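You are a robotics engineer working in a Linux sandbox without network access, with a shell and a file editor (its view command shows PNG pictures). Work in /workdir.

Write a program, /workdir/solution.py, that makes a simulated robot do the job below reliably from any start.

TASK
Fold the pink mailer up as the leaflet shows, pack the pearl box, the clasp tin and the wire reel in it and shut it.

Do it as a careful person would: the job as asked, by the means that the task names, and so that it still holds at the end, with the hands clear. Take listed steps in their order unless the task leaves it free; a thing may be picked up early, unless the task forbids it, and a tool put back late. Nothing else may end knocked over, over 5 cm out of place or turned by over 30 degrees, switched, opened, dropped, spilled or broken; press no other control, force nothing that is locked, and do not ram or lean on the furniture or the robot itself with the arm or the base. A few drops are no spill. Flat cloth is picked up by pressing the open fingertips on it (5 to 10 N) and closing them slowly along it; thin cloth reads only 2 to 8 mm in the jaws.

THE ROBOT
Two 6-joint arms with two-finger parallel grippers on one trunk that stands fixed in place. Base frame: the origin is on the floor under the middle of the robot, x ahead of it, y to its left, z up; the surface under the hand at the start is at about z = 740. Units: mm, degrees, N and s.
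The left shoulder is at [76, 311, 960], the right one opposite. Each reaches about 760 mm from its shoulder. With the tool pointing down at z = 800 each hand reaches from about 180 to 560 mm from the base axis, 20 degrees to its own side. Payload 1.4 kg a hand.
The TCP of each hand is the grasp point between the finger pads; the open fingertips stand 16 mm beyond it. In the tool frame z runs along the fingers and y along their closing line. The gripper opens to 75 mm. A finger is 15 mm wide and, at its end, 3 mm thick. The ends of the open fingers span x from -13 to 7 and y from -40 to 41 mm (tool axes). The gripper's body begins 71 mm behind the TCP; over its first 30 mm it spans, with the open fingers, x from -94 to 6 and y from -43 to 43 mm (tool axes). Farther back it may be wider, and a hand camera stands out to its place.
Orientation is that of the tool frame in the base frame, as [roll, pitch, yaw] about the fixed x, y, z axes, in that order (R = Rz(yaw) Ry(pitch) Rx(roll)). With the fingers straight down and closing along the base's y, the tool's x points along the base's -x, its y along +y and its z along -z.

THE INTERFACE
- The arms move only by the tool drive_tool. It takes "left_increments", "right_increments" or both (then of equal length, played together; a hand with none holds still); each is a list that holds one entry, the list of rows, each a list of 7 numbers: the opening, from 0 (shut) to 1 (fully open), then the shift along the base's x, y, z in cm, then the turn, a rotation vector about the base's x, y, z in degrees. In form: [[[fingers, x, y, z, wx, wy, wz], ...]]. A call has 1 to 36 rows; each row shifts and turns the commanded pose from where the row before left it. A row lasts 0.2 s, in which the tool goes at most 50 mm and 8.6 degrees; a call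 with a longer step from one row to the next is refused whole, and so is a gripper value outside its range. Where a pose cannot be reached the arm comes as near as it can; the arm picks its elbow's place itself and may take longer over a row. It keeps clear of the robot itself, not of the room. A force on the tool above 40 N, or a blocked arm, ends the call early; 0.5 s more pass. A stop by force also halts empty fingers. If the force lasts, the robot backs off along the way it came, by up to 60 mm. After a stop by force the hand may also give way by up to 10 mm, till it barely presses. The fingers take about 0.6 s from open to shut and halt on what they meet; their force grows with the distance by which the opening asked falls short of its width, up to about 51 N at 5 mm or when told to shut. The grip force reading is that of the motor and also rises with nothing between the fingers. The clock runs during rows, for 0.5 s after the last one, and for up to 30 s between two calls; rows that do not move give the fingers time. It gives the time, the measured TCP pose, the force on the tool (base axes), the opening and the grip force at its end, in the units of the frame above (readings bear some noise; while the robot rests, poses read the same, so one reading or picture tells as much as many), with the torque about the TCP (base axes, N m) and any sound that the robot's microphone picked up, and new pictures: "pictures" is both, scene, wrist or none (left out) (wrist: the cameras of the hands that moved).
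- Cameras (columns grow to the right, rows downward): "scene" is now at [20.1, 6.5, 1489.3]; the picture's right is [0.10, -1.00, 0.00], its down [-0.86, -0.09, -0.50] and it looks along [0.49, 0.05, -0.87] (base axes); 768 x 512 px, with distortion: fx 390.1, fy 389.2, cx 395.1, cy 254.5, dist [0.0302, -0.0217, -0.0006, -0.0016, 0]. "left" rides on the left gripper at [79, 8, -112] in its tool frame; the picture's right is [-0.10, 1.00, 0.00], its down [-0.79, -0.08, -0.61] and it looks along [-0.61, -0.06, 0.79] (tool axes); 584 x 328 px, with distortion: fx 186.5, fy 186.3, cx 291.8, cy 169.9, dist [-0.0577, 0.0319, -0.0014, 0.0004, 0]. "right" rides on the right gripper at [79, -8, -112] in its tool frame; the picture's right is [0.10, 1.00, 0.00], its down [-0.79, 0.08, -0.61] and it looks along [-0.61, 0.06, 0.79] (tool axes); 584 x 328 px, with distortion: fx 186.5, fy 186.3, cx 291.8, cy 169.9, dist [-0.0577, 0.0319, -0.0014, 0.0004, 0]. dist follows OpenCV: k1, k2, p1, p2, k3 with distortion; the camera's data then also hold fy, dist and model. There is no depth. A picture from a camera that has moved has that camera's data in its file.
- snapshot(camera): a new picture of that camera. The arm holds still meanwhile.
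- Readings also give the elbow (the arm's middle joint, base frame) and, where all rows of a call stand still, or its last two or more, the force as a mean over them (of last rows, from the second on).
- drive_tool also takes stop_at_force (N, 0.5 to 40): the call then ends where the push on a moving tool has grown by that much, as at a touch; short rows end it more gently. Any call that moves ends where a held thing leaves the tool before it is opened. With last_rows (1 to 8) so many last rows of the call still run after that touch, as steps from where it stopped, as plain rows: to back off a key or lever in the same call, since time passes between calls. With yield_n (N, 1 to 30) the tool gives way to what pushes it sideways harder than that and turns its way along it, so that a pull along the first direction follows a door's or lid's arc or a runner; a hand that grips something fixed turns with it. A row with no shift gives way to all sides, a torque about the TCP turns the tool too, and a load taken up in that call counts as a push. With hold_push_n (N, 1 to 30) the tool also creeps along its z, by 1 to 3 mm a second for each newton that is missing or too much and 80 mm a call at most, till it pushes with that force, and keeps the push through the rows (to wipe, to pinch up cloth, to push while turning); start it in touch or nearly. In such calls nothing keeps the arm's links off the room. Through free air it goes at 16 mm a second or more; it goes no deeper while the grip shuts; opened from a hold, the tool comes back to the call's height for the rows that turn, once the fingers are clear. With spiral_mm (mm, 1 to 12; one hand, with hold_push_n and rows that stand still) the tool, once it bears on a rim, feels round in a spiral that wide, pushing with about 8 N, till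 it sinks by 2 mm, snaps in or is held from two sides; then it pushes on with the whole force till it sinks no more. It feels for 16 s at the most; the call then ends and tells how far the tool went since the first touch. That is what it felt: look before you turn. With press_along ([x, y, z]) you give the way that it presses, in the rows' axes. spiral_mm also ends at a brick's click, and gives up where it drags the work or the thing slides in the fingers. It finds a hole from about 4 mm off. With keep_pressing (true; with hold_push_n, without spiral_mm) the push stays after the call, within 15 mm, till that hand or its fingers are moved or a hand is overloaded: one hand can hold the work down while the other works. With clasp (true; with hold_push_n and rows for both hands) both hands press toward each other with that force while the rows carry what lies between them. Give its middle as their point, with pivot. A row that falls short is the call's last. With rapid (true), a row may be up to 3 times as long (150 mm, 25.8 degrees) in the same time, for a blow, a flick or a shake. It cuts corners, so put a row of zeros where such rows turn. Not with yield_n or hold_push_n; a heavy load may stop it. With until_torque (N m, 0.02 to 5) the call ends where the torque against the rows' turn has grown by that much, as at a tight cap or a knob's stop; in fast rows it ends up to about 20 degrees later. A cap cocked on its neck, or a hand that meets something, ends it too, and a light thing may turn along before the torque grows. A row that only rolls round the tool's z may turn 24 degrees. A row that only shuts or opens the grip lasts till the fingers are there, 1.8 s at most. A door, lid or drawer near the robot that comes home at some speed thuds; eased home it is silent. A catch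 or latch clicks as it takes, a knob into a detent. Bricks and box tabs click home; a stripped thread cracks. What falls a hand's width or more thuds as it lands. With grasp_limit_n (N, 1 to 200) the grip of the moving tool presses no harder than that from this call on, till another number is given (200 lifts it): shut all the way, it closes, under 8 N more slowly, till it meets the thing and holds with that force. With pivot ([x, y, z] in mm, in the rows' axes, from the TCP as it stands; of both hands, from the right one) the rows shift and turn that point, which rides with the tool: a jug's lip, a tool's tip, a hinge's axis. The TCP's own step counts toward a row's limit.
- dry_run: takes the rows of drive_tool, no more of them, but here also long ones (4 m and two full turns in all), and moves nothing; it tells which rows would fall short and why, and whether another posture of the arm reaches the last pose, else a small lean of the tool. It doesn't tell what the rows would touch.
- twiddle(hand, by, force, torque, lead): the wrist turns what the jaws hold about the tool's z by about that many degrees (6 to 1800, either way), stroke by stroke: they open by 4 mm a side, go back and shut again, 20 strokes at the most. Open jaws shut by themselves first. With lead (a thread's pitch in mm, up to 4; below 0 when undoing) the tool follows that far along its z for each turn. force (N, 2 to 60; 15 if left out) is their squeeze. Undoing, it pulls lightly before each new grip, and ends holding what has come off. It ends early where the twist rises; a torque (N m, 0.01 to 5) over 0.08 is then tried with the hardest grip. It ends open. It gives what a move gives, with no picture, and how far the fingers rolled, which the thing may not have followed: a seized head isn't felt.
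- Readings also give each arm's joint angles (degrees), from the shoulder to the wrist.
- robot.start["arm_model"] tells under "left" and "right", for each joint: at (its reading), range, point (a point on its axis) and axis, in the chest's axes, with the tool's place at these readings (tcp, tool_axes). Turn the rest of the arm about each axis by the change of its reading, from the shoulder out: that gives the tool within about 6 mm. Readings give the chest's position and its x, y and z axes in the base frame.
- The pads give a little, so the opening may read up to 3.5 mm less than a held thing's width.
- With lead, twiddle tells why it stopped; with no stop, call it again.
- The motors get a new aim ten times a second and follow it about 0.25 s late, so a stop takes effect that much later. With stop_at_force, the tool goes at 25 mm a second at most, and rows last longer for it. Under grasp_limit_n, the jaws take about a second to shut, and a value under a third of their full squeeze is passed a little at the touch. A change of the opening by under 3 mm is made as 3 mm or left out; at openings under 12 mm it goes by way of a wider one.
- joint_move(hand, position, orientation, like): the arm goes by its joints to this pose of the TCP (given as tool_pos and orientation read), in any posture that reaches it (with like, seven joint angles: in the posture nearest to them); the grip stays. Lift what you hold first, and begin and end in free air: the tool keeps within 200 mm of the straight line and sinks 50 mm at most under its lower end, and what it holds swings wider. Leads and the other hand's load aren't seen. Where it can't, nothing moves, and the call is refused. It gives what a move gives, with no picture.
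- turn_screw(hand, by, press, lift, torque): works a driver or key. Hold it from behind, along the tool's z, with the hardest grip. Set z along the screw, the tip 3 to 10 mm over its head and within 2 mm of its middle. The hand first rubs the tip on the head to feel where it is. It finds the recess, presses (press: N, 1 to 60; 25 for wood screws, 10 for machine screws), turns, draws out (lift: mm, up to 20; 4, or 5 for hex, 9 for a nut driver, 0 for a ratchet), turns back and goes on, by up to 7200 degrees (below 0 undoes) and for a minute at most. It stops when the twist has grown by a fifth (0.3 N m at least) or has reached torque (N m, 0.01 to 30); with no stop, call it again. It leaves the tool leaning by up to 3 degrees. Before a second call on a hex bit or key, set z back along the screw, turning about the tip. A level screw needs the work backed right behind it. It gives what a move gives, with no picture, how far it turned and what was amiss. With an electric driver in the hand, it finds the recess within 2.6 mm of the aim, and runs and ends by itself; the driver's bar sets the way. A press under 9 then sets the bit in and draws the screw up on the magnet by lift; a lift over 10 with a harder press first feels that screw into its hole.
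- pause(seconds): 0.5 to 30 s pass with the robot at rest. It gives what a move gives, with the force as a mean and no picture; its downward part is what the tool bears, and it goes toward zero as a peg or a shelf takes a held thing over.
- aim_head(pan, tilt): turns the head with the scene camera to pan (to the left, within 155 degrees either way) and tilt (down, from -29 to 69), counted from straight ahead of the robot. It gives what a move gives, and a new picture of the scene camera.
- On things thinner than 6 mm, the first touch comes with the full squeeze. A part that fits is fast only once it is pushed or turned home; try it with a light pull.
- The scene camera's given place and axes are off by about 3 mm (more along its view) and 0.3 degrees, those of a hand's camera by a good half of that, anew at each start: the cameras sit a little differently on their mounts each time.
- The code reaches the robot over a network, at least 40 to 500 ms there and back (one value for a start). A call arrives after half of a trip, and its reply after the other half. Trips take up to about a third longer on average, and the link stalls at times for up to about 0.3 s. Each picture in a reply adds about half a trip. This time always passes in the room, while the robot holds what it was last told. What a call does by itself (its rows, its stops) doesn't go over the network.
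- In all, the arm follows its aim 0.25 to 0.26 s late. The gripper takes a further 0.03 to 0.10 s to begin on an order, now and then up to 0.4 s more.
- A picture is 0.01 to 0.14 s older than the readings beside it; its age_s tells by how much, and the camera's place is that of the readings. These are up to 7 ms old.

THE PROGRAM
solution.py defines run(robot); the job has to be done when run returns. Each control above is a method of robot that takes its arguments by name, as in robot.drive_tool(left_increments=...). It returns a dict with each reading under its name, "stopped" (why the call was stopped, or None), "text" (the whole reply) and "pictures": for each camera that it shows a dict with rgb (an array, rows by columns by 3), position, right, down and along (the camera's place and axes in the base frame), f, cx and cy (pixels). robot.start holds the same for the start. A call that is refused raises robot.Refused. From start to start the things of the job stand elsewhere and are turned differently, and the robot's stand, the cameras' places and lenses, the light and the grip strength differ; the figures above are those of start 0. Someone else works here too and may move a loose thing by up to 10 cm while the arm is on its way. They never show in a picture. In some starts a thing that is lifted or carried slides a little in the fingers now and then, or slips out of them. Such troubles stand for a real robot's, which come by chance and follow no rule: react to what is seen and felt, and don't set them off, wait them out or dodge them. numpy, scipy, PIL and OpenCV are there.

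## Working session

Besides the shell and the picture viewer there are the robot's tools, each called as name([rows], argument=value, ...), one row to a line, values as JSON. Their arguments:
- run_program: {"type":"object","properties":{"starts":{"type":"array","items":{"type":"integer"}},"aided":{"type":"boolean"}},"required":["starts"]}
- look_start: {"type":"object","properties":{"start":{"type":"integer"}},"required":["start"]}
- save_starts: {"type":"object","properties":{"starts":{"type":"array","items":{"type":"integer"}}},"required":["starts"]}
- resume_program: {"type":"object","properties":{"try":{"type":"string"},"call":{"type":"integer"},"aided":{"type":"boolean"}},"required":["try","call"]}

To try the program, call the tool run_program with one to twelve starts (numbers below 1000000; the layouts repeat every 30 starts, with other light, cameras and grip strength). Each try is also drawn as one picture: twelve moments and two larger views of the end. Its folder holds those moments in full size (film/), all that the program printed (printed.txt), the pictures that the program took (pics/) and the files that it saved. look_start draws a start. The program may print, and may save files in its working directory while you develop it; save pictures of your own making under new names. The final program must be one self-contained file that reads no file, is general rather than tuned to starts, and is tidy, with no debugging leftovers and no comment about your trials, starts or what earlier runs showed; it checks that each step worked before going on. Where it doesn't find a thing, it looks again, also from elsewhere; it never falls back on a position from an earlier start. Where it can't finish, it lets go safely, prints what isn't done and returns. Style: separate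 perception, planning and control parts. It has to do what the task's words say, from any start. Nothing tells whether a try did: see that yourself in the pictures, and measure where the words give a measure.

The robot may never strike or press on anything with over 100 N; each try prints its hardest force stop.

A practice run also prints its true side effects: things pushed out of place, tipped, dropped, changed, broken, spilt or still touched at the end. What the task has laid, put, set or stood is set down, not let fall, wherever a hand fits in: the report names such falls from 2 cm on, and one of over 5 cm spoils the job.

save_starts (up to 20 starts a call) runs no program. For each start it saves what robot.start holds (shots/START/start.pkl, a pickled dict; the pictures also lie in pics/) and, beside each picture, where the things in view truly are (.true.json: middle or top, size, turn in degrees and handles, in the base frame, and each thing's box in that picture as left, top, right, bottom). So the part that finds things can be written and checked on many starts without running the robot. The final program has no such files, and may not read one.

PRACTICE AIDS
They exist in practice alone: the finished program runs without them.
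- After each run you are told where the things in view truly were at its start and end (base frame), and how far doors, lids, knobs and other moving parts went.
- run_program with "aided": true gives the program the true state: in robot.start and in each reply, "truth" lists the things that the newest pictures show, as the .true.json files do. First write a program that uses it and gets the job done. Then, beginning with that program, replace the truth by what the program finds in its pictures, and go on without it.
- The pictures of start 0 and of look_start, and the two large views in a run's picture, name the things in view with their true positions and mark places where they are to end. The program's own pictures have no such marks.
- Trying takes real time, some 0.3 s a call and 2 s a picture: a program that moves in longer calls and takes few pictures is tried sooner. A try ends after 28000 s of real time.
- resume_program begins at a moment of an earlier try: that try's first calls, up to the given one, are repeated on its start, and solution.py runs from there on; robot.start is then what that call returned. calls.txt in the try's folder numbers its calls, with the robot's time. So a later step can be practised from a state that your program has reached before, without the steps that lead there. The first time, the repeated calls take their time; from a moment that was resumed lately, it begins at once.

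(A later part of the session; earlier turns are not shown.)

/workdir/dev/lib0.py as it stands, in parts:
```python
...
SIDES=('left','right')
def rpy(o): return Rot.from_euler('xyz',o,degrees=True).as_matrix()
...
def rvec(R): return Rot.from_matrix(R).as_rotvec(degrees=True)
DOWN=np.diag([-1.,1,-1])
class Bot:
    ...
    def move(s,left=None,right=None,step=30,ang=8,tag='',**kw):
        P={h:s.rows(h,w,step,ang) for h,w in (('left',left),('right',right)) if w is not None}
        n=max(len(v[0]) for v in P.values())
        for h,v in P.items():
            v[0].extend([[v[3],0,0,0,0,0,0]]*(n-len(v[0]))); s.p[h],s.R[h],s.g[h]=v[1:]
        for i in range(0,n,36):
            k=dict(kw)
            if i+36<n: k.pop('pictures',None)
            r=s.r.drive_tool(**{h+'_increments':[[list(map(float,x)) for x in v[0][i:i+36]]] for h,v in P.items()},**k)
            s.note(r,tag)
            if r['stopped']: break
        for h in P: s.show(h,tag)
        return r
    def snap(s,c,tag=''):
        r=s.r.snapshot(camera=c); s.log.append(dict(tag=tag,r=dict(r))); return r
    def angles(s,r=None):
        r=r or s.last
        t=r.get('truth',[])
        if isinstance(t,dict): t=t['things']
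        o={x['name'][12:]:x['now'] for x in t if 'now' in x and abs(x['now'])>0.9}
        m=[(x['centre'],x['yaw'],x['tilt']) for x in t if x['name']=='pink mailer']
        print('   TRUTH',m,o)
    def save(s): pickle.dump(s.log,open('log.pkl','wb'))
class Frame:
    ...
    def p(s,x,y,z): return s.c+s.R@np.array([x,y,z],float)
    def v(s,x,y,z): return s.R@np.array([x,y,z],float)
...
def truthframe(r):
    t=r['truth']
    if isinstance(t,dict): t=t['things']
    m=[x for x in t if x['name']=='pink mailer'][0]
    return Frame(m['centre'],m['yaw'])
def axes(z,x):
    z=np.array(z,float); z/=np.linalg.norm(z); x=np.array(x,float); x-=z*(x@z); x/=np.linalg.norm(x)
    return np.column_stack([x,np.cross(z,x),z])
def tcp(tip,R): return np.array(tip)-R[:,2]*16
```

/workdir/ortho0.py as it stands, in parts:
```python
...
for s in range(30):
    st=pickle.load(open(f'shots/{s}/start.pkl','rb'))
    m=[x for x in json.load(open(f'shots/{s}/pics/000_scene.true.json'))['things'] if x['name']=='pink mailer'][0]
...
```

run_program(starts=[8], aided=true)

```text
start 8: the program ran to its end; ended at 35 s after 30 calls; force stops 0; side effects: mailer is still touched; picture: runs/004_start8/film.png
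truly, at the start (base frame, mm): pink mailer middle [394.0, -21.0, 741.0], turned -88.0 degrees; pearl box middle [666.0, 266.0, 748.0], turned 91.0 degrees; pink mailer inside top [398.0, -21.0, 743.0], turned -88.0 degrees; clasp tin middle [423.0, 296.0, 748.0], turned 148.0 degrees; wire reel middle [491.0, -398.0, 748.0], turned 29.0 degrees; pink mailer right wall top middle [400.0, -186.0, 741.0], turned to 0.0 degrees (shut 90.0, open 0.0); pink mailer right outer wall middle [399.0, -151.0, 741.0], turned to -0.0 degrees (shut 90.0, open 0.0); pink mailer right front ear middle [312.0, -144.0, 741.0], turned to -0.0 degrees (shut 90.0, open 0.0); pink mailer right inner wall middle [402.0, -220.0, 741.0], turned to 0.0 degrees (shut 90.0, open 0.0); pink mailer left front ear middle [303.0, 95.0, 741.0], turned to -0.0 degrees (shut 90.0, open 0.0); pink mailer left outer wall middle [389.0, 109.0, 741.0], turned to -0.0 degrees (shut 90.0, open 0.0); pink mailer left wall top middle [387.0, 144.0, 741.0], turned to 0.0 degrees (shut 90.0, open 0.0); pink mailer right back ear middle [485.0, -138.0, 741.0], turned to 0.0 degrees (shut 90.0, open 0.0); pink mailer left inner wall middle [386.0, 178.0, 741.0], turned to 0.0 degrees (shut 90.0, open 0.0); pink mailer front wall middle [306.0, -25.0, 741.0], turned to 0.0 degrees (shut 90.0, open 0.0); pink mailer left back ear middle [476.0, 102.0, 741.0], turned to 0.0 degrees (shut 90.0, open 0.0)
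truly, at the end (base frame, mm): pink mailer middle [395.0, -19.0, 741.0], turned -88.0 degrees; pearl box middle [666.0, 266.0, 748.0], turned 91.0 degrees; pink mailer inside top [399.0, -19.0, 743.0], turned -88.0 degrees; clasp tin middle [423.0, 296.0, 748.0], turned 148.0 degrees; wire reel middle [491.0, -398.0, 748.0], turned 29.0 degrees; pink mailer right outer wall middle [400.0, -149.0, 741.0], turned to 0.0 degrees (shut 90.0, open 0.0); pink mailer right back ear middle [486.0, -136.0, 742.0], turned to 0.0 degrees (shut 90.0, open 0.0); pink mailer right wall top middle [401.0, -184.0, 742.0], turned to -0.0 degrees (shut 90.0, open 0.0); pink mailer back wall middle [483.0, -16.0, 741.0], turned to 0.0 degrees (shut 90.0, open 0.0); pink mailer right front ear middle [313.0, -143.0, 742.0], turned to 0.0 degrees (shut 90.0, open 0.0); pink mailer right inner wall middle [403.0, -218.0, 742.0], turned to -0.0 degrees (shut 90.0, open 0.0); pink mailer front wall middle [307.0, -23.0, 742.0], turned to 0.0 degrees (shut 90.0, open 0.0); pink mailer left front ear middle [303.0, 97.0, 742.0], turned to 0.0 degrees (shut 90.0, open 0.0); pink mailer right lid wing middle [574.0, -123.0, 742.0], turned to 0.0 degrees (shut 90.0, open 0.0); pink mailer lid middle [569.0, -12.0, 742.0], turned to -0.0 degrees (shut 90.0, open 0.0); pink mailer left outer wall middle [389.0, 111.0, 742.0], turned to 0.0 degrees (shut 90.0, open 0.0)
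truly, parts that move: pink mailer right wall top turns from 90 (shut) to 0 (open) degrees: 0 at the start, 0 to 0 on the way, -0 at the end; pink mailer right outer wall turns from 90 (shut) to 0 (open) degrees: -0 at the start, -0 to -0 on the way, 0 at the end; pink mailer right front ear turns from 90 (shut) to 0 (open) degrees: -0 at the start, -0 to -0 on the way, 0 at the end; pink mailer right inner wall turns from 90 (shut) to 0 (open) degrees: 0 at the start, 0 to 0 on the way, -0 at the end; pink mailer left front ear turns from 90 (shut) to 0 (open) degrees: -0 at the start, -0 to -0 on the way, 0 at the end; pink mailer left outer wall turns from 90 (shut) to 0 (open) degrees: -0 at the start, -0 to -0 on the way, 0 at the end; pink mailer left wall top turns from 90 (shut) to 0 (open) degrees: 0 at the start, 0 to 0 on the way, 0 at the end; pink mailer right back ear turns from 90 (shut) to 0 (open) degrees: 0 at the start, 0 to 0 on the way, 0 at the end
p 0.0 stop None
y-135 t=13.6 left cmd [249.4  27.1 751.6] err [ 5.5 25.5 60. ] rerr [ 1.6  3.5 -0.7] F [-0.7 -0.8  0.6] gap 0.0 stop None
y-132 t=14.5 left cmd [252.4  27.2 751.6] err [ 6.6 25.  61.8] rerr [ 1.4  3.3 -0.6] F [-1.   1.3 -1. ] gap 0.0 stop None
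y-129 t=15.4 left cmd [255.4  27.3 751.6] err [ 6.6 25.3 60.5] rerr [ 1.6  3.3 -0.5] F [0.2 1.  0.3] gap 0.0 stop None
y-126 t=16.2 left cmd [258.4  27.4 751.6] err [ 6.3 25.9 60.1] rerr [ 1.5  3.3 -0.4] F [-0.4  0.9 -0.2] gap 0.0 stop None
y-123 t=17.1 left cmd [261.4  27.5 751.6] err [ 6.  25.4 61. ] rerr [ 1.5  3.2 -0.5] F [-0.3  0.1  0.9] gap 0.0 stop None
y-120 t=18.0 left cmd [264.4  27.6 751.6] err [ 6.3 24.6 61.3] rerr [ 1.4  3.2 -0.5] F [-1.2 -0.1  0.5] gap 0.0 stop None
y-117 t=18.9 left cmd [267.4  27.7 751.6] err [ 5.4 24.2 61.4] rerr [ 1.4  3.2 -0.5] F [-1.5  0.6 -0.2] gap 0.0 stop None
y-114 t=19.8 left cmd [270.4  27.8 751.6] err [ 6.4 25.  60.4] rerr [ 1.5  3.3 -0.4] F [-1.6  1.3  1.6] gap 0.0 stop None
y-111 t=20.7 left cmd [273.4  27.9 751.6] err [ 6.5 24.8 61. ] rerr [ 1.5  3.3 -0.5] F [-0.7  1.   0.8] gap 0.0 stop None
   TRUTH [([395.0, -20.0, 741.0], -88.0, 0)] {}
a10 t=22.6 left cmd [272.8  27.9 763.3] err [ 6.  24.5 58.7] rerr [ 1.6  3.4 -0.7] F [ 1.1 -0.8 -1.1] gap 0.0 stop None
   TRUTH [([395.0, -20.0, 741.0], -88.0, 0)] {}
a20 t=24.0 left cmd [275.3  28.  772.8] err [ 4.1 23.9 58.7] rerr [ 1.6  3.3 -0.7] F [ 0.5 -0.2 -2. ] gap 0.0 stop None
   TRUTH [([395.0, -20.0, 741.0], -88.0, 0)] {}
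a30 t=25.5 left cmd [279.4  28.2 781.6] err [ 6.2 23.8 58.2] rerr [ 1.6  3.4 -0.5] F [-0.4 -0.3  0.4] gap 0.0 stop None
   TRUTH [([395.0, -20.0, 741.0], -88.0, 0)] {}
a45 t=27.1 left cmd [288.3  28.5 793.2] err [ 6.8 24.3 58.7] rerr [ 1.5  3.4 -0.5] F [ 0.6 -2.8 -0.8] gap 0.0 stop None
   TRUTH [([395.0, -20.0, 741.0], -88.0, 0)] {}
a60 t=28.8 left cmd [299.9  28.9 802.1] err [ 6.4 25.4 58.7] rerr [ 1.5  3.2 -0.5] F [ 0.2  0.1 -1.2] gap 0.0 stop None
   TRUTH [([395.0, -19.0, 741.0], -88.0, 0)] {}
a75 t=30.5 left cmd [313.4  29.3 807.7] err [ 5.8 23.9 62.2] rerr [ 1.1  2.9 -0.6] F [-1.1  1.   0.1] gap 0.0 stop None
   TRUTH [([395.0, -19.0, 741.0], -88.0, 0)] {}
a90 t=32.1 left cmd [327.9  29.9 809.6] err [ 5.8 23.8 61.4] rerr [ 1.2  3.  -0.5] F [-0.4  0.3  0.4] gap 0.0 stop None
   TRUTH [([395.0, -19.0, 741.0], -88.0, 0)] {}
 t=34.8 left cmd [244.4  26.9 813.6] err [ 7.1 22.6 59.1] rerr [ 1.1  3.4 -0.9] F [ 1.6 -0.3 -0.6] gap 0.0 stop None
   TRUTH [([395.0, -19.0, 741.0], -88.0, 0)] {}
```

```bash
cd /workdir; head -24 runs/004_start8/printed.txt | cut -c1-200; python3 -c "
import pickle
L=pickle.load(open('runs/004_start8/log.pkl','rb'))
print(L[1]['r']['text'])
print(L[3]['r']['text'])
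"
```

```text
 t=1.8 left cmd [300. 250. 900.] err [ 0.2  1.4 -2.1] rerr [ 0.1  0.1 -0.1] F [ 1.7 -1.9 -0.7] gap 0.0 stop None
 t=1.8 right cmd [ 350. -250.  900.] err [ 0.   0.  -0.1] rerr [ 0.1  0.6 -0.2] F [0.9 0.7 0.4] gap 0.0 stop None
 t=4.3 left cmd [244.4  26.9 793.6] err [ 7.8 22.7 14.8] rerr [ 1.3  3.5 -0.9] F [ 0.  -0.5  1.6] gap 0.0 stop None
 t=4.3 right cmd [413.6 -98.2 793.6] err [ 0.1 -2.5  0.9] rerr [-0.1  0.1 -0.1] F [ 0.7 -0.1  0.5] gap 0.0 stop None
z20 t=5.5 left cmd [244.4  26.9 773.6] err [ 7.8 22.7 34.8] rerr [ 1.3  3.5 -0.9] F [0.2 0.3 1.1] gap 0.0 stop None
z20 t=5.5 right cmd [413.6 -98.2 773.6] err [ 1.5 -0.6 -0.2] rerr [-0.1  0.1 -0. ] F [ 0.1 -0.1  2.4] gap 0.0 stop None
z10 t=6.3 left cmd [244.4  26.9 763.6] err [ 7.8 22.7 44.7] rerr [ 1.3  3.5 -0.9] F [0.2 0.4 0.4] gap 0.0 stop None
z10 t=6.3 right cmd [413.6 -98.2 763.6] err [ 1.7 -0.4  0.2] rerr [-0.1 -0.  -0. ] F [ 1.3 -0.7  1.4] gap 0.0 stop None
z6 t=7.2 left cmd [244.4  26.9 759.6] err [ 7.7 22.7 48.7] rerr [ 1.3  3.5 -0.9] F [ 0.6 -0.2  1.6] gap 0.0 stop None
z6 t=7.2 right cmd [413.6 -98.2 759.6] err [ 2.  -0.9  2.1] rerr [-0.1 -0.  -0. ] F [ 0.3 -0.7 -0.2] gap 0.0 stop None
z3 t=8.1 left cmd [244.4  26.9 756.6] err [ 7.7 22.8 51.7] rerr [ 1.3  3.5 -0.9] F [0.  0.6 0.4] gap 0.0 stop None
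z3 t=8.1 right cmd [413.6 -98.2 756.6] err [ 2.  -1.   4.7] rerr [-0.1 -0.  -0. ] F [-0.3 -1.5  2.8] gap 0.0 stop None
z0 t=9.0 left cmd [244.4  26.9 753.6] err [ 7.7 22.8 54.7] rerr [ 1.3  3.5 -0.9] F [1.7 1.2 0. ] gap 0.0 stop None
z0 t=9.0 right cmd [413.6 -98.2 753.6] err [ 1.5 -0.3  7.6] rerr [ 0.   0.1 -0.1] F [-0.6 -1.8  4.4] gap 0.0 stop None
z-3 t=9.9 left cmd [244.4  26.9 750.6] err [ 7.7 22.8 57.6] rerr [ 1.3  3.5 -0.9] F [0.2 0.1 1. ] gap 0.0 stop None
z-3 t=9.9 right cmd [413.6 -98.2 750.6] err [ 1.5 -0.  10.3] rerr [ 0.3  0.1 -0.2] F [-1.9 -2.   6.2] gap 0.0 stop None
z-6 t=10.8 left cmd [244.4  26.9 747.6] err [ 7.6 22.8 60.6] rerr [ 1.3  3.5 -0.9] F [0.9 1.3 0.6] gap 0.0 stop None
z-6 t=10.8 right cmd [413.6 -98.2 747.6] err [ 1.6 -0.1 13.2] rerr [ 0.7  0.3 -0.2] F [-2.1 -3.6  7.1] gap 0.0 stop None
z-9 t=11.6 left cmd [244.4  26.9 744.6] err [ 7.6 22.8 63.6] rerr [ 1.3  3.5 -0.9] F [0.2 1.2 0.2] gap 0.0 stop None
z-9 t=11.6 right cmd [413.6 -98.2 744.6] err [ 1.9  0.6 15.5] rerr [ 0.9  0.2 -0.2] F [-2.4 -4.6  8.9] gap 0.0 stop None
 t=12.5 left cmd [244.4  26.9 751.6] err [ 6.1 25.5 57.6] rerr [ 1.9  3.8 -0.9] F [ 0.3  0.2 -1.6] gap 0.0 stop None
y-135 t=13.6 left cmd [249.4  27.1 751.6] err [ 5.5 25.5 60. ] rerr [ 1.6  3.5 -0.7] F [-0.7 -0.8  0.6] gap 0.0 stop None
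y-132 t=14.5 left cmd [252.4  27.2 751.6] err [ 6.6 25.  61.8] rerr [ 1.4  3.3 -0.6] F [-1.   1.3 -1. ] gap 0.0 stop None
y-129 t=15.4 left cmd [255.4  27.3 751.6] err [ 6.6 25.3 60.5] rerr [ 1.6  3.3 -0.5] F [0.2 1.  0.3] gap 0.0 stop None
time_s: 4.3
left_tool_pos: [252.2, 49.6, 808.4]
left_orientation: [-167.2, 25.2, -172.6]
left_force: [0.0, -0.5, 1.6]
left_wrist_torque: [-0.02, 0.01, -0.01]
left_finger_gap: 0.0
left_gripper_force: 44.2
left_joint angles: [53.9, 9.0, 0.0, 140.0, 6.9, 105.0, 55.3]
left_elbow: [96.0, 250.2, 1221.0]
left hand out of reach, approached as far as the arm can: row 9 (row 9: the arm would meet the robot's body; short by 28.0 mm and 4.0 degrees)
right_tool_pos: [413.7, -100.7, 794.5]
right_orientation: [149.7, 9.7, 176.2]
right_force: [0.7, -0.1, 0.5]
right_wrist_torque: [0.03, 0.01, 0.03]
right_finger_gap: 0.0
right_gripper_force: 41.7
right_joint angles: [17.3, 34.2, 0.0, 110.6, 14.8, 65.3, 22.9]
right_elbow: [221.0, -250.1, 1178.0]
left joints allow a turn about the tool's z of: [0.0, -60.0]
right joints allow a turn about the tool's z of: [90.0, -150.0]
chest position: [0.0, -0.2, 960.1]
chest axes: [[1.0, 0.0, 0.0], [0.0, 1.0, 0.0], [0.0, 0.0, 1.0]]
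head pan, tilt: [-0.8, 52.3]
time_s: 6.3
left_tool_pos: [252.2, 49.6, 808.3]
left_orientation: [-167.2, 25.2, -172.6]
left_force: [0.2, 0.4, 0.4]
left_wrist_torque: [0.02, 0.01, 0.0]
left_finger_gap: 0.0
left_gripper_force: 44.6
left_joint angles: [53.9, 9.0, 0.0, 140.0, 6.9, 105.0, 55.2]
left_elbow: [96.0, 250.2, 1221.0]
left hand out of reach, approached as far as the arm can: row 1 (row 1: the arm would meet the robot's body; short by 10.0 mm and 0.0 degrees)
right_tool_pos: [415.3, -98.6, 763.8]
right_orientation: [149.7, 9.8, 176.3]
right_force: [1.3, -0.7, 1.4]
right_wrist_torque: [-0.01, 0.07, 0.08]
right_finger_gap: 0.0
right_gripper_force: 41.9
right_joint angles: [17.5, 39.1, 0.0, 111.0, 9.2, 65.3, 23.1]
right_elbow: [238.0, -244.1, 1165.2]
left joints allow a turn about the tool's z of: [0.0, -60.0]
right joints allow a turn about the tool's z of: [90.0, -150.0]
chest position: [0.0, -0.2, 960.1]
chest axes: [[1.0, 0.0, 0.0], [0.0, 1.0, 0.0], [0.0, 0.0, 1.0]]
head pan, tilt: [-0.8, 52.3]
```

View /workdir/runs/004_start8/film.png

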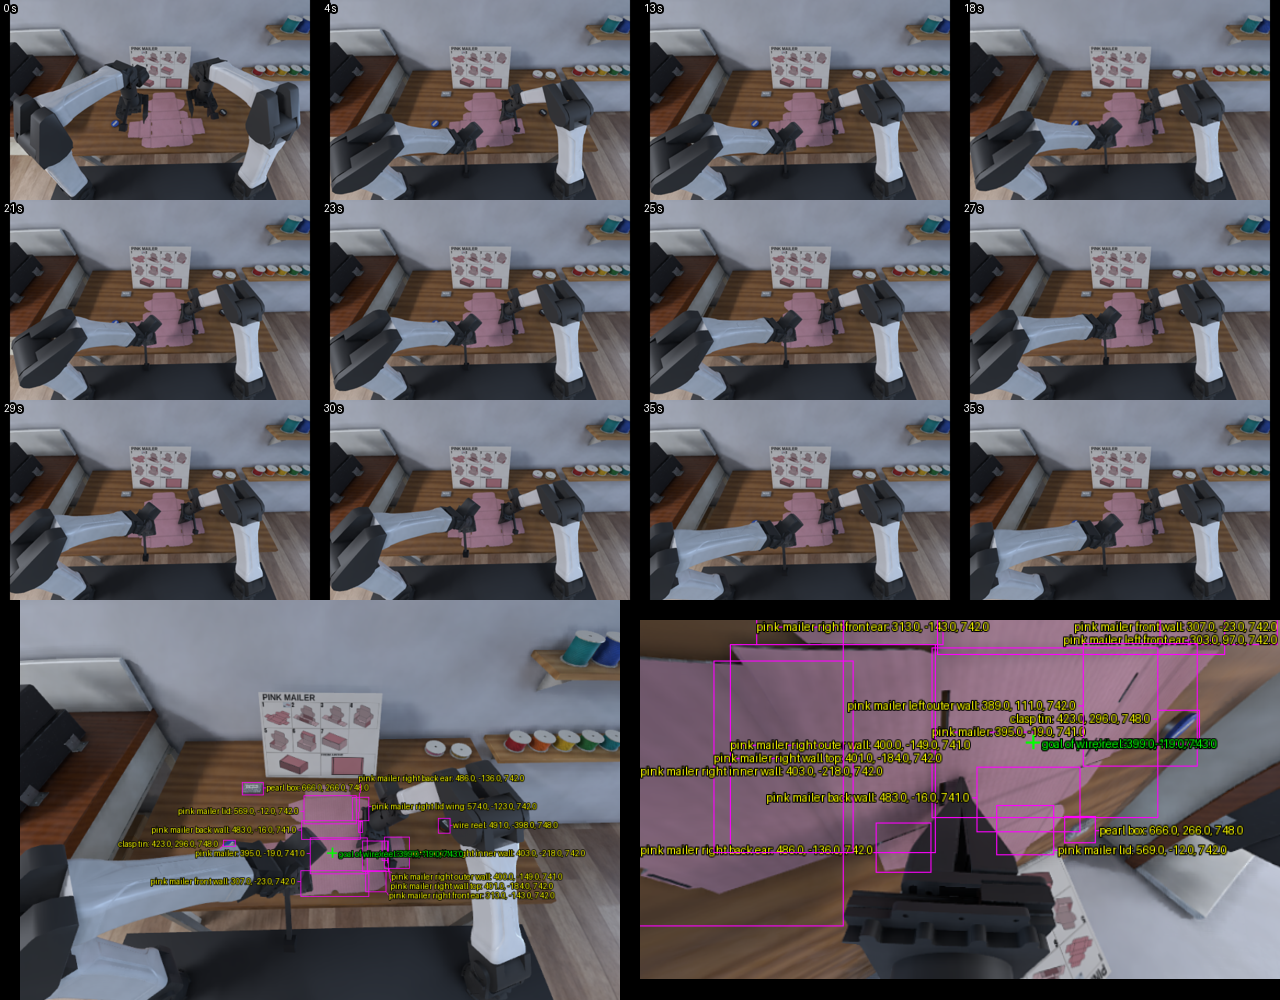

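```bash
cd /workdir; cat > dev/cam.py <<'E'
import json,pickle,numpy as np,cv2
def proj(p,P):
    d=np.asarray(P,float)-np.array(p['position']); x=d@p['right'];y=d@p['down'];z=d@p['along']
    z=np.where(z<1,np.nan,z)
    x=x/z;y=y/z;k1,k2,p1,p2,k3=p['dist'];r=x*x+y*y;f=1+k1*r+k2*r*r+k3*r**3
    f=np.where(r>4.5,np.nan,f)
    return np.stack([p['f']*(x*f+2*p1*x*y+p2*(r+2*x*x))+p['cx'],p['fy']*(y*f+p1*(r+2*y*y)+2*p2*x*y)+p['cy']],-1)
def ray(p,uv):
    K=np.array([[p['f'],0,p['cx']],[0,p['fy'],p['cy']],[0,0,1]])
    n=cv2.undistortPoints(np.array(uv,float).reshape(-1,1,2),K,np.array(p['dist'])).reshape(-1,2)
    return n[:,:1]*p['right']+n[:,1:]*p['down']+p['along']
def onz(p,uv,z):
    d=ray(p,uv); return p['position']+d*((z-p['position'][2])/d[:,2:])
def ortho(p,z=740,xr=(50,950),yr=(-750,750),S=0.5):
    X,Y=np.meshgrid(np.arange(xr[1],xr[0],-1/S),np.arange(yr[1],yr[0],-1/S),indexing='ij')
    uv=np.nan_to_num(proj(p,np.stack([X,Y,0*X+z],-1)),nan=-10).astype(np.float32)
    return cv2.remap(p['rgb'],uv[...,0],uv[...,1],cv2.INTER_LINEAR)
E
cat > dev/t1.py <<'E'
import sys; sys.path.insert(0,'/workdir/dev')
from cam import *
ims=[]
for s in range(30):
    st=pickle.load(open(f'shots/{s}/start.pkl','rb'))
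    S=0.25
    im=ortho(st['pictures']['scene'],S=S)[...,::-1].copy()
    for x in range(100,950,100): cv2.line(im,(0,int((950-x)*S)),(375,int((950-x)*S)),(0,255,255) if x==300 else (90,90,90),1)
    cv2.line(im,(int(750*S),0),(int(750*S),225),(0,255,255),1)
    cv2.putText(im,str(s),(5,20),0,0.7,(0,255,0),2)
    ims.append(im)
cv2.imwrite('pics/t.png',np.vstack([np.hstack(ims[i:i+5]) for i in range(0,30,5)]))
st=pickle.load(open(f'shots/8/start.pkl','rb'));p=st['pictures']['scene']
for z in (880,893,900): print(onz(p,[(200,424),(600,415)],z))
E
python3 dev/t1.py
```

```text
[[ 157.77819868  318.66685895  880.        ]
 [ 160.82091772 -347.97064506  880.        ]]
[[ 155.07032307  311.95340745  893.        ]
 [ 158.04916073 -340.68815413  893.        ]]
[[ 153.61223619  308.33847203  900.        ]
 [ 156.55667619 -336.76681286  900.        ]]
```

View /workdir/pics/t.png

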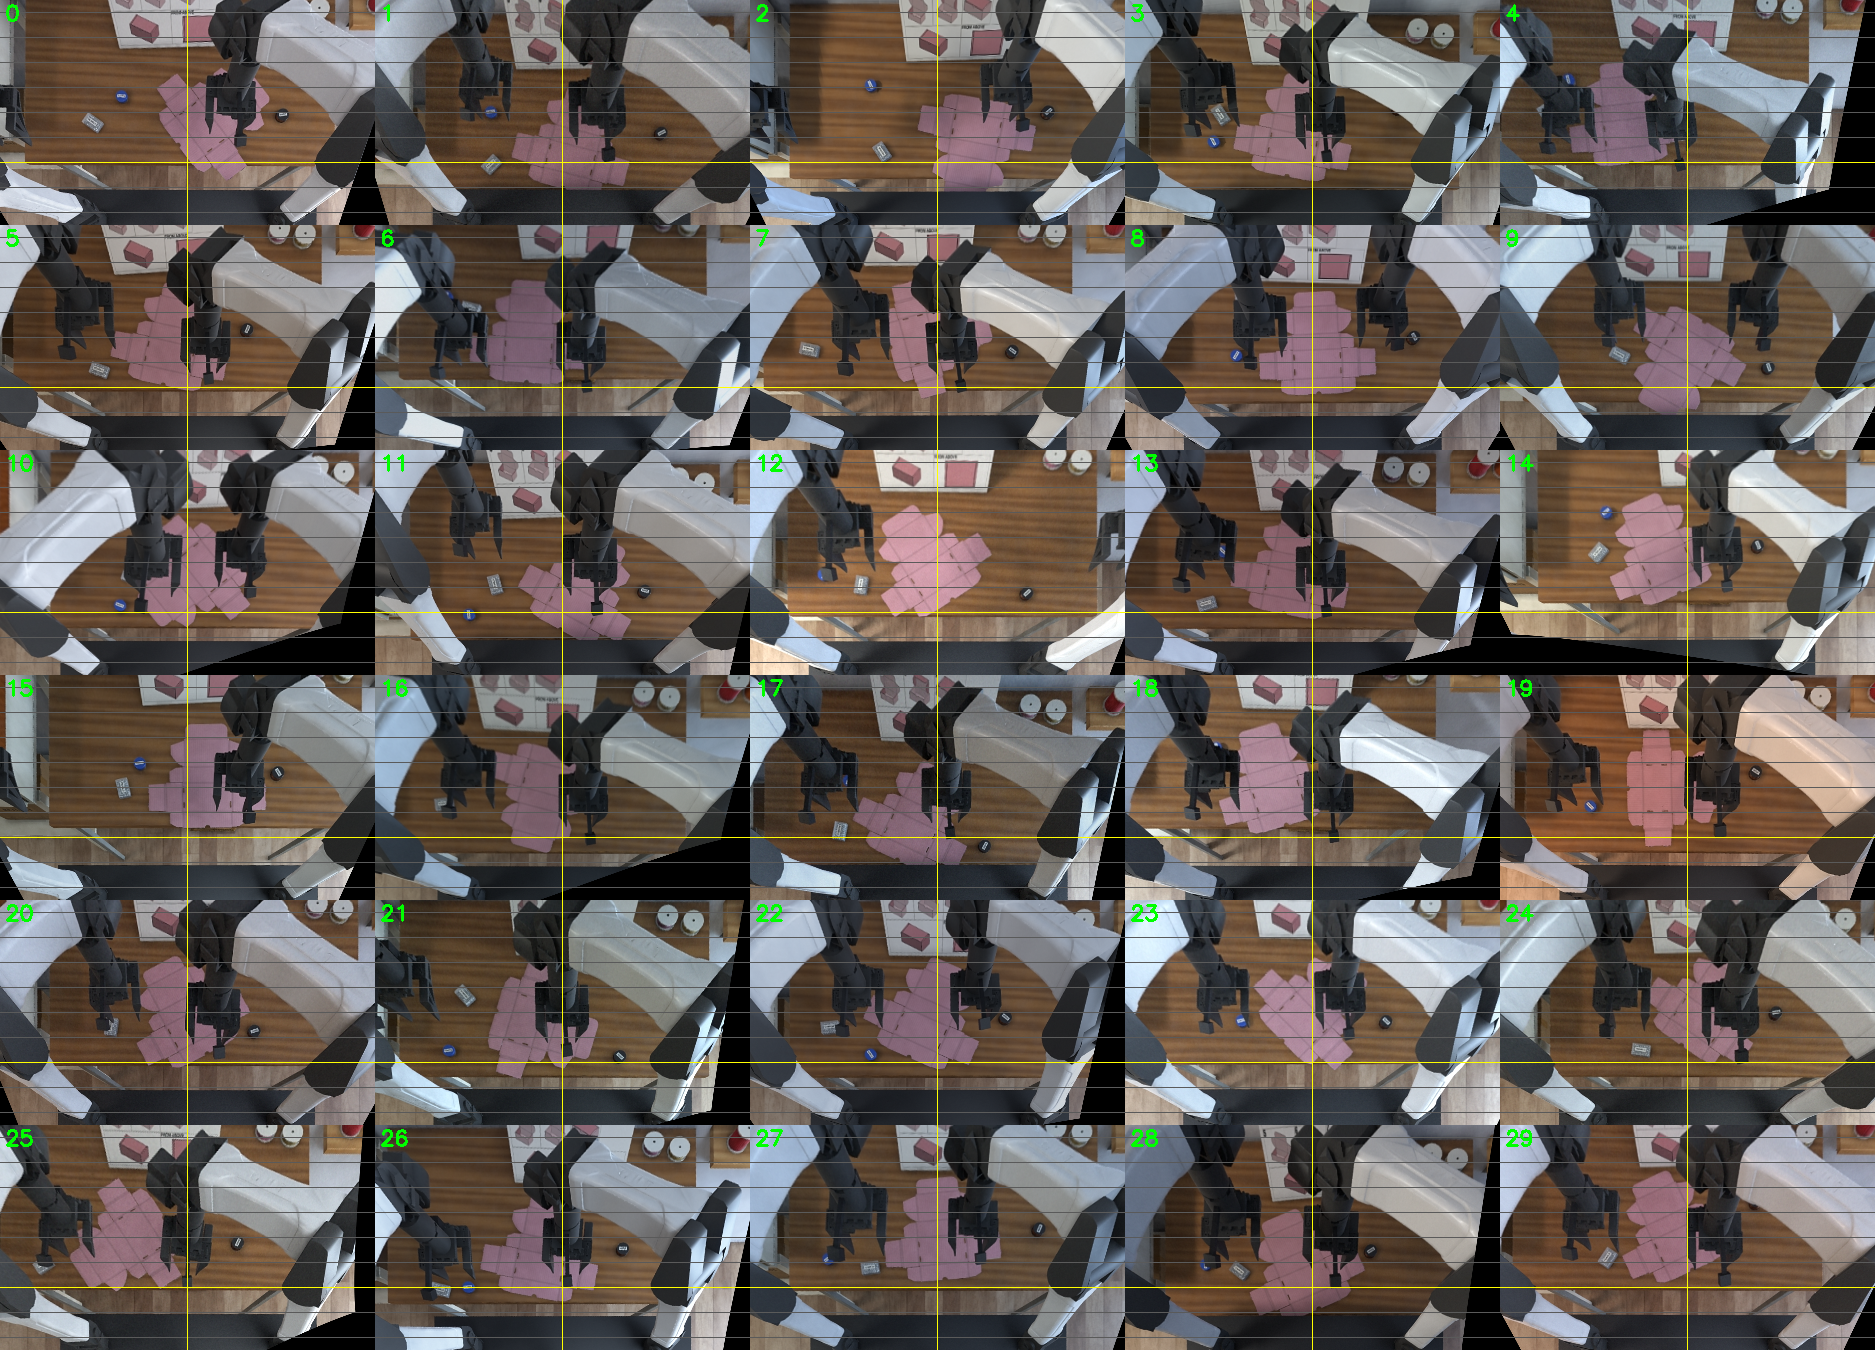

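```bash
cd /workdir; cat > dev/kin.py <<'E'
import numpy as np
from scipy.spatial.transform import Rotation as Rot
def _r(ax,a):
    return Rot.from_rotvec(np.array(ax,float)*a,degrees=True).as_matrix()
LO=np.array([-148,-88,2,-88,2,-118.]);HI=np.array([173,118,175,88,178,118.])
def fk(h,q):
    """q: 6 joint angles. returns tcp, R, points"""
    s=1 if h=='right' else -1
    B=np.array([60,-300*s,960.]); R=_r([0,0,1],s*q[0]); S=B+R@[20,0,0]
    R=R@_r([0,1,0],q[1]); E=S+R@[0,0,264]
    R=R@_r([0,1,0],q[2]); W=E+R@[-60,0,245]
    R=R@_r([0,1,0],q[3]); P=W+R@[0,0,74]
    R=R@_r([1,0,0],s*(q[4]-90))@_r([0,0,1],s*q[5])
    return P+R@[44.2,0,166.2],R,(S,E,W,P)
def ik(h,p,R):
    s=1 if h=='right' else -1
    B=np.array([60,-300*s,960.]); d=R[:,2]; P=np.array(p)-R@[44.2,0,166.2]-B
    a=np.degrees(np.arctan2(P[1],P[0])); R1=_r([0,0,1],a); P=R1.T@P-[20,0,0]; dl=R1.T@d
    pit=np.degrees(np.arctan2(dl[0],dl[2]))%360; q5=-np.degrees(np.arcsin(dl[1]))
    W=P-74*np.array([np.sin(np.radians(pit)),0,np.cos(np.radians(pit))]); D=np.linalg.norm(W); L=np.hypot(60,245)
    c=(D*D-264**2-L*L)/(2*264*L)
    if abs(c)>1: return None
    e=np.arccos(c); q2=np.degrees(np.arctan2(W[0],W[2])-np.arctan2(L*np.sin(e),264+L*np.cos(e))); q3=np.degrees(e+np.arctan2(60,245))
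    Q=(R1@_r([0,1,0],pit)@_r([1,0,0],q5)).T@R
    return np.array([s*a,q2,q3,pit-q2-q3,90+s*q5,s*np.degrees(np.arctan2(Q[1,0],Q[0,0]))])
def margin(h,p,R):
    q=ik(h,p,R)
    return -99 if q is None else min((q-LO).min(),(HI-q).min(),q[2]-25)
E
cat > dev/t2.py <<'E'
import sys; sys.path.insert(0,'/workdir/dev')
from kin import *; from lib0 import *
L=pickle.load(open('runs/004_start8/log.pkl','rb'))+pickle.load(open('runs/003_start8/log.pkl','rb'))
for l in L[::6]:
    r=l['r']
    for h in SIDES:
        if h+'_tool_pos' not in r: continue
        q=np.delete(r[h+'_joint angles'],2); p,R,_=fk(h,q)
        print(h,p-r[h+'_tool_pos'],rvec(R@rpy(r[h+'_orientation']).T),ik(h,r[h+'_tool_pos'],rpy(r[h+'_orientation']))-q)
E
python3 dev/t2.py
cat > dev/e2.py <<'E'
def run(robot):
    b=Bot(robot)
    try:
        M=truthframe(robot.start)
        RH=axes(M.v(-0.4,-0.1,-0.87),M.v(1,0,0))
        RL=axes(M.v(0.1,0.35,-0.93),M.v(-1,0,0))
        b.move(left=[((350,250,900),DOWN,0)],right=[((350,-250,900),DOWN,0)])
        b.move(right=[(tcp(M.p(70,30,40),RH),RH)],left=[(tcp(M.p(-50,-140,40),RL),RL)],pictures='both'); print(b.last['text'])
        for z in (15,10,6,3,0,-3,-6,-9):
            b.move(right=[(tcp(M.p(70,30,z-6),RH),RH)],left=[(tcp(M.p(-50,-140,z),RL),RL)],tag=f'z{z}')
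        b.move(left=[(tcp(M.p(-50,-140,0),RL),RL)],pictures='both')
        for y in range(-135,-105,3):
            b.move(left=[(tcp(M.p(-50,y,0),RL),RL)],tag=f'y{y}')
        b.snap('left'); b.angles(b.snap('scene'))
        for a in (10,20,30,45,60,75,90):
            t=np.radians(a); r=52
            b.move(left=[(tcp(M.p(-50,-56.5-r*np.cos(t),r*np.sin(t)),RL),RL)],step=4,pictures='both',tag=f'a{a}'); b.angles()
        b.move(left=[(tcp(M.p(-50,-140,60),RL),RL)],step=10,pictures='both'); b.angles()
    finally: b.save()
E
cat dev/lib0.py dev/e2.py > solution.py
```

```text
left [-0.4 -0.1 -0.2] [ 0.   0.1 -0. ] [-0. -0. -0. -0. -0. -0.]
right [-0.2 -0.2  0.3] [-0.1 -0.1 -0.1] [-0.   0.1 -0.1  0.  -0.1 -0.1]
left [0.2 0.1 0.4] [ 0.  -0.1 -0. ] [ 0.   0.1 -0.  -0.  -0.1  0. ]
right [-0.1 -0.2 -0.2] [-0. -0. -0.] [-0.   0.  -0.1  0.1 -0.1  0. ]
left [0.2 0.1 0.1] [ 0.1 -0.   0.1] [-0.  -0.   0.1 -0.1 -0.1 -0.1]
right [-0.5 -0.3  0.1] [-0.   0.1  0. ] [ 0.   0.  -0.  -0.1  0.   0.1]
left [-0.6  0.2 -0. ] [ 0. -0. -0.] [-0.1  0.1 -0.1  0.  -0.  -0. ]
right [ 0.2 -0.3  0.5] [ 0.  -0.1  0. ] [ 0.   0.1 -0.1  0.   0.   0.1]
left [-0.5  0.3 -0.3] [0. 0. 0.] [-0.   0.  -0.1  0.  -0.  -0. ]
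right [-0.4 -0.2 -0. ] [-0.   0.   0.1] [ 0.   0.  -0.1 -0.   0.   0.1]
left [ 0.1  0.2 -0.1] [-0.  -0.1  0.1] [ 0.1  0.  -0.   0.1  0.  -0. ]
right [-0.2  0.  -0. ] [-0.   0.   0.1] [-0.   0.  -0.   0.  -0.   0.1]
left [-0.  -0.4  0.1] [-0.  0.  0.] [-0.1 -0.   0.  -0.1  0.  -0.1]
right [-0.3 -0.3  0.4] [-0.1 -0.1 -0.1] [ 0.   0.2 -0.1 -0.  -0.1 -0.1]
left [-0.2 -0.2 -0.3] [0. 0. 0.] [-0.1  0.  -0.  -0.  -0.1 -0. ]
right [ 0.1 -0.2 -0.5] [-0.   0.  -0.1] [-0.   0.  -0.1  0.  -0.1  0. ]
```

run_program(starts=[8], aided=true)

```text
start 8: the program ran to its end; ended at 37 s after 31 calls; force stops 0; side effects: mailer is still touched; picture: runs/005_start8/film.png
truly, at the start (base frame, mm): pink mailer middle [394.0, -21.0, 741.0], turned -88.0 degrees; pearl box middle [666.0, 266.0, 748.0], turned 91.0 degrees; pink mailer inside top [398.0, -21.0, 743.0], turned -88.0 degrees; clasp tin middle [423.0, 296.0, 748.0], turned 148.0 degrees; wire reel middle [491.0, -398.0, 748.0], turned 29.0 degrees; pink mailer right wall top middle [400.0, -186.0, 741.0], turned to 0.0 degrees (shut 90.0, open 0.0); pink mailer right outer wall middle [399.0, -151.0, 741.0], turned to -0.0 degrees (shut 90.0, open 0.0); pink mailer right front ear middle [312.0, -144.0, 741.0], turned to -0.0 degrees (shut 90.0, open 0.0); pink mailer right inner wall middle [402.0, -220.0, 741.0], turned to 0.0 degrees (shut 90.0, open 0.0); pink mailer left front ear middle [303.0, 95.0, 741.0], turned to -0.0 degrees (shut 90.0, open 0.0); pink mailer left outer wall middle [389.0, 109.0, 741.0], turned to -0.0 degrees (shut 90.0, open 0.0); pink mailer left wall top middle [387.0, 144.0, 741.0], turned to 0.0 degrees (shut 90.0, open 0.0); pink mailer right back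 ear middle [485.0, -138.0, 741.0], turned to 0.0 degrees (shut 90.0, open 0.0); pink mailer left inner wall middle [386.0, 178.0, 741.0], turned to 0.0 degrees (shut 90.0, open 0.0); pink mailer front wall middle [306.0, -25.0, 741.0], turned to 0.0 degrees (shut 90.0, open 0.0); pink mailer left back ear middle [476.0, 102.0, 741.0], turned to 0.0 degrees (shut 90.0, open 0.0)
truly, at the end (base frame, mm): pink mailer middle [395.0, -20.0, 741.0], turned -89.0 degrees; pearl box middle [666.0, 266.0, 748.0], turned 91.0 degrees; pink mailer inside top [399.0, -20.0, 743.0], turned -89.0 degrees; clasp tin middle [423.0, 296.0, 748.0], turned 148.0 degrees; wire reel middle [491.0, -398.0, 748.0], turned 29.0 degrees; pink mailer right outer wall middle [399.0, -150.0, 742.0], turned to 0.0 degrees (shut 90.0, open 0.0); pink mailer right back ear middle [485.0, -138.0, 742.0], turned to 0.0 degrees (shut 90.0, open 0.0); pink mailer right wall top middle [399.0, -185.0, 742.0], turned to -0.0 degrees (shut 90.0, open 0.0); pink mailer back wall middle [484.0, -18.0, 741.0], turned to 0.0 degrees (shut 90.0, open 0.0); pink mailer front wall middle [308.0, -22.0, 742.0], turned to -0.0 degrees (shut 90.0, open 0.0); pink mailer left front ear middle [306.0, 98.0, 742.0], turned to 0.0 degrees (shut 90.0, open 0.0); pink mailer right inner wall middle [400.0, -219.0, 742.0], turned to -0.0 degrees (shut 90.0, open 0.0); pink mailer right front ear middle [312.0, -142.0, 742.0], turned to 0.0 degrees (shut 90.0, open 0.0); pink mailer right lid wing middle [573.0, -126.0, 742.0], turned to 0.0 degrees (shut 90.0, open 0.0); pink mailer lid middle [570.0, -16.0, 742.0], turned to -0.0 degrees (shut 90.0, open 0.0); pink mailer left outer wall middle [392.0, 110.0, 742.0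], turned to -0.0 degrees (shut 90.0, open 0.0)
truly, parts that move: pink mailer right wall top turns from 90 (shut) to 0 (open) degrees: 0 at the start, 0 to 0 on the way, -0 at the end; pink mailer right outer wall turns from 90 (shut) to 0 (open) degrees: -0 at the start, -0 to -0 on the way, 0 at the end; pink mailer right front ear turns from 90 (shut) to 0 (open) degrees: -0 at the start, -0 to -0 on the way, 0 at the end; pink mailer right inner wall turns from 90 (shut) to 0 (open) degrees: 0 at the start, 0 to 0 on the way, -0 at the end; pink mailer left front ear turns from 90 (shut) to 0 (open) degrees: -0 at the start, -0 to -0 on the way, 0 at the end; pink mailer left outer wall turns from 90 (shut) to 0 (open) degrees: -0 at the start, -0 to -0 on the way, -0 at the end; pink mailer left wall top turns from 90 (shut) to 0 (open) degrees: 0 at the start, 0 to 0 on the way, -0 at the end; pink mailer right back ear turns from 90 (shut) to 0 (open) degrees: 0 at the start, 0 to 0 on the way, 0 at the end
eft cmd [254.7  25.8 754.9] err [-6.6  1.1  3.7] rerr [ 0.5  0.8 -0.4] F [-3.8  1.2  5.5] gap 0.0 stop None
y-129 t=16.5 left cmd [257.7  25.9 754.9] err [-9.5  1.2  3.1] rerr [ 0.5  1.3 -0.6] F [-6.9  0.9  8.4] gap 0.0 stop None
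y-126 t=17.4 left cmd [260.7  26.  754.9] err [-12.2   1.2   3.2] rerr [ 0.5  1.8 -0.7] F [-7.6  0.   8.2] gap 0.0 stop None
y-123 t=18.3 left cmd [263.7  26.1 754.9] err [-15.    1.2   3.3] rerr [ 0.5  2.3 -0.8] F [-6.8  1.   9.6] gap 0.0 stop None
y-120 t=19.2 left cmd [266.7  26.2 754.9] err [-17.5   1.4   3.2] rerr [ 0.6  3.1 -0.8] F [-7.8  0.5  7.3] gap 0.0 stop None
y-117 t=20.1 left cmd [269.7  26.3 754.9] err [-20.2   1.4   3.2] rerr [ 0.6  3.3 -0.9] F [-8.6 -0.4 10. ] gap 0.0 stop None
y-114 t=20.9 left cmd [272.7  26.4 754.9] err [-22.4   1.4   3.1] rerr [ 0.7  4.4 -1.1] F [-10.6   0.9  11. ] gap 0.0 stop None
y-111 t=21.9 left cmd [275.7  26.5 754.9] err [-25.1   1.3   3.5] rerr [ 0.6  4.8 -1. ] F [-9.1 -1.3  8.9] gap 0.0 stop None
y-108 t=22.8 left cmd [278.7  26.6 754.9] err [-16.2   1.5   3.4] rerr [ 0.3  3.9 -0.6] F [-4.3 -0.3  6.1] gap 0.0 stop None
   TRUTH [([394.0, -21.0, 741.0], -88.0, 0)] {}
a10 t=24.6 left cmd [279.   26.6 763.9] err [-12.6   3.2  -3.3] rerr [ 0.9  2.5 -0.4] F [-2.3 -0.5  0.9] gap 0.0 stop None
   TRUTH [([395.0, -20.0, 741.0], -88.0, 0)] {}
a20 t=26.0 left cmd [281.3  26.7 772.7] err [-4.2  1.4 -5.1] rerr [ 0.2  1.5 -0.4] F [-0.3 -1.6 -1.5] gap 0.0 stop None
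   TRUTH [([395.0, -20.0, 741.0], -89.0, 0)] {}
a30 t=27.5 left cmd [285.1  26.8 780.9] err [-2.1 -0.6 -5.5] rerr [-0.1  1.  -0.3] F [ 0.3 -0.1 -0.8] gap 0.0 stop None
   TRUTH [([395.0, -20.0, 741.0], -89.0, 0)] {}
a45 t=29.2 left cmd [293.4  27.1 791.7] err [-2.3  1.  -4.8] rerr [-0.   0.6 -0.2] F [ 0.2 -0.4 -0.9] gap 0.0 stop None
   TRUTH [([395.0, -20.0, 741.0], -89.0, 0)] {}
a60 t=30.8 left cmd [304.1  27.5 799.9] err [-2.2  0.7 -4.5] rerr [ 0.2  0.4 -0.1] F [-1.   0.3 -1. ] gap 0.0 stop None
   TRUTH [([395.0, -20.0, 741.0], -89.0, 0)] {}
a75 t=32.5 left cmd [316.7  27.9 805.1] err [-1.   1.1 -1.9] rerr [ 0.1 -0.1 -0.1] F [-0.3 -0.2 -0.8] gap 0.0 stop None
   TRUTH [([395.0, -20.0, 741.0], -89.0, 0)] {}
a90 t=34.1 left cmd [330.1  28.4 806.9] err [-0.   0.2 -0.2] rerr [-0.2 -0.4 -0. ] F [-0.9  0.8  1.1] gap 0.0 stop None
   TRUTH [([395.0, -20.0, 741.0], -89.0, 0)] {}
 t=36.8 left cmd [246.7  25.5 814.9] err [ 2.1 -1.9 -1.7] rerr [-0.1  0.2 -0.3] F [-0.5 -0.9 -1.3] gap 0.0 stop None
   TRUTH [([395.0, -20.0, 741.0], -89.0, 0)] {}
```

```bash
cd /workdir; grep -n "^z\|^ t\|^y-13" runs/005_start8/printed.txt | cut -c1-170; ls runs/005_start8/pics | grep png | tr '\n' ' '; cat > dev/mont.py <<'E'
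import sys,glob,cv2,numpy as np
# usage: mont.py run pattern-list cols scale [gamma]
run=glob.glob(f'/workdir/runs/{sys.argv[1]}_*')[0]
fs=[]
for pat in sys.argv[2].split(','): fs+=sorted(glob.glob(f'{run}/pics/{pat}.png'))
cols=int(sys.argv[3]); sc=float(sys.argv[4]); ims=[]
for f in fs:
    im=cv2.imread(f)
    if 'scene' in f: im=cv2.resize(im[150:355,210:575],(584,328),interpolation=cv2.INTER_CUBIC)
    im=cv2.resize(im,None,fx=sc,fy=sc,interpolation=cv2.INTER_CUBIC if sc>1 else cv2.INTER_AREA)
    im=(255*(im/255.)**0.75).astype(np.uint8)
    cv2.putText(im,f.split('/')[-1][:-4],(3,14),0,0.5,(0,255,0),1); ims.append(im)
while len(ims)%cols: ims.append(ims[0]*0)
cv2.imwrite('/workdir/pics/t.png',np.vstack([np.hstack(ims[i:i+cols]) for i in range(0,len(ims),cols)]))
E
python3 dev/mont.py 005 '0[01]*_left,02[0-6]*_left' 2 1.2
```

```text
1: t=1.8 left cmd [350. 250. 900.] err [1.4 1.5 0.7] rerr [ 0.1 -0.1 -0.1] F [-0.2 -1.6  0.4] gap 0.0 stop None
2: t=1.8 right cmd [ 350. -250.  900.] err [ 0.   0.2 -0.5] rerr [ 0.1  0.5 -0.2] F [0.5 0.6 0.3] gap 0.0 stop None
3: t=4.9 left cmd [246.7  25.5 794.9] err [-0.7  3.8 -1.8] rerr [0.3 0.6 0.4] F [-0.4  1.4  1.7] gap 0.0 stop None
4: t=4.9 right cmd [428.3 -96.5 794.5] err [4.1 0.5 0.8] rerr [ 0.  -0.5 -0.2] F [ 2.5  0.6 -0.3] gap 0.0 stop None
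27:z15 t=6.5 left cmd [246.7  25.5 769.9] err [0.4 0.5 0.5] rerr [-0.4  0.2  0.2] F [-0.7 -0.3  0.3] gap 0.0 stop None
28:z15 t=6.5 right cmd [428.3 -96.5 763.5] err [2.9 1.2 0.9] rerr [-0.2 -0.2 -0.2] F [0.2 0.1 0.6] gap 0.0 stop None
29:z10 t=7.3 left cmd [246.7  25.5 764.9] err [-0.7  0.8  0.6] rerr [-0.3  0.3  0.1] F [1.3 0.1 0.3] gap 0.0 stop None
30:z10 t=7.3 right cmd [428.3 -96.5 758.5] err [2.8 0.6 4. ] rerr [-0.3 -0.1 -0.2] F [-0.8 -2.   2.4] gap 0.0 stop None
31:z6 t=8.2 left cmd [246.7  25.5 760.9] err [-1.   0.1  0.7] rerr [-0.3  0.3 -0. ] F [0.5 0.1 0.7] gap 0.0 stop None
32:z6 t=8.2 right cmd [428.3 -96.5 754.5] err [2.7 0.7 7.7] rerr [-0.3 -0.1 -0.2] F [ 0.2 -0.3  4.7] gap 0.0 stop None
33:z3 t=9.1 left cmd [246.7  25.5 757.9] err [-0.9  0.1  0.7] rerr [-0.2  0.3 -0. ] F [ 0.2 -0.1  0.1] gap 0.0 stop None
34:z3 t=9.1 right cmd [428.3 -96.5 751.5] err [ 2.6  0.3 10.2] rerr [-0.3 -0.1 -0.3] F [ 0.2 -0.4  4.1] gap 0.0 stop None
35:z0 t=10.0 left cmd [246.7  25.5 754.9] err [-0.6  0.4  3.3] rerr [-0.1  0.3 -0. ] F [-1.4  1.5  4.1] gap 0.0 stop None
36:z0 t=10.0 right cmd [428.3 -96.5 748.5] err [ 2.6  0.4 12.9] rerr [-0.2 -0.1 -0.3] F [0.6 0.4 7.1] gap 0.0 stop None
37:z-3 t=10.9 left cmd [246.7  25.5 751.9] err [-0.7  0.5  6.5] rerr [-0.   0.2  0. ] F [-2.2  1.5  5.6] gap 0.0 stop None
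38:z-3 t=10.9 right cmd [428.3 -96.5 745.5] err [ 2.4  0.9 15.3] rerr [-0.3 -0.1 -0.3] F [-2.  -1.1  8.3] gap 0.0 stop None
39:z-6 t=11.8 left cmd [246.7  25.5 748.9] err [-0.2  0.9  9.2] rerr [ 0.3 -0.3 -0. ] F [-2.8  0.2  8.4] gap 0.0 stop None
40:z-6 t=11.8 right cmd [428.3 -96.5 742.5] err [ 2.6  0.9 18.2] rerr [-0.2 -0.2 -0.3] F [ 0.3 -1.6  9.8] gap 0.0 stop None
41:z-9 t=12.7 left cmd [246.7  25.5 745.9] err [ 0.2  1.1 11.9] rerr [ 0.3 -0.3 -0. ] F [-4.2  2.1 10.3] gap 0.0 stop None
42:z-9 t=12.7 right cmd [428.3 -96.5 739.5] err [ 2.4  1.3 21. ] rerr [-0.2 -0.1 -0.3] F [-0.1 -1.3  9.3] gap 0.0 stop None
43: t=13.6 left cmd [246.7  25.5 754.9] err [0.5 1.3 3.5] rerr [ 0.3 -0.3 -0. ] F [-2.5  0.8  3.7] gap 0.0 stop None
44:y-135 t=14.7 left cmd [251.7  25.7 754.9] err [-3.9  1.1  3.7] rerr [ 0.5  0.2 -0.5] F [-3.4 -0.7  5.3] gap 0.0 stop None
45:y-132 t=15.6 left cmd [254.7  25.8 754.9] err [-6.6  1.1  3.7] rerr [ 0.5  0.8 -0.4] F [-3.8  1.2  5.5] gap 0.0 stop None
69: t=36.8 left cmd [246.7  25.5 814.9] err [ 2.1 -1.9 -1.7] rerr [-0.1  0.2 -0.3] F [-0.5 -0.9 -1.3] gap 0.0 stop None
000_left.png 000_right.png 000_scene.png 002_left.png 002_right.png 002_scene.png 012_left.png 012_scene.png 024_left.png 025_scene.png 026_left.png 026_scene.png 027_left.png 027_scene.png 028_left.png 028_scene.png 029_left.png 029_scene.png 030_left.png 030_scene.png 031_left.png 031_scene.png 032_left.png 032_scene.png 033_left.png 033_scene.png 
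```

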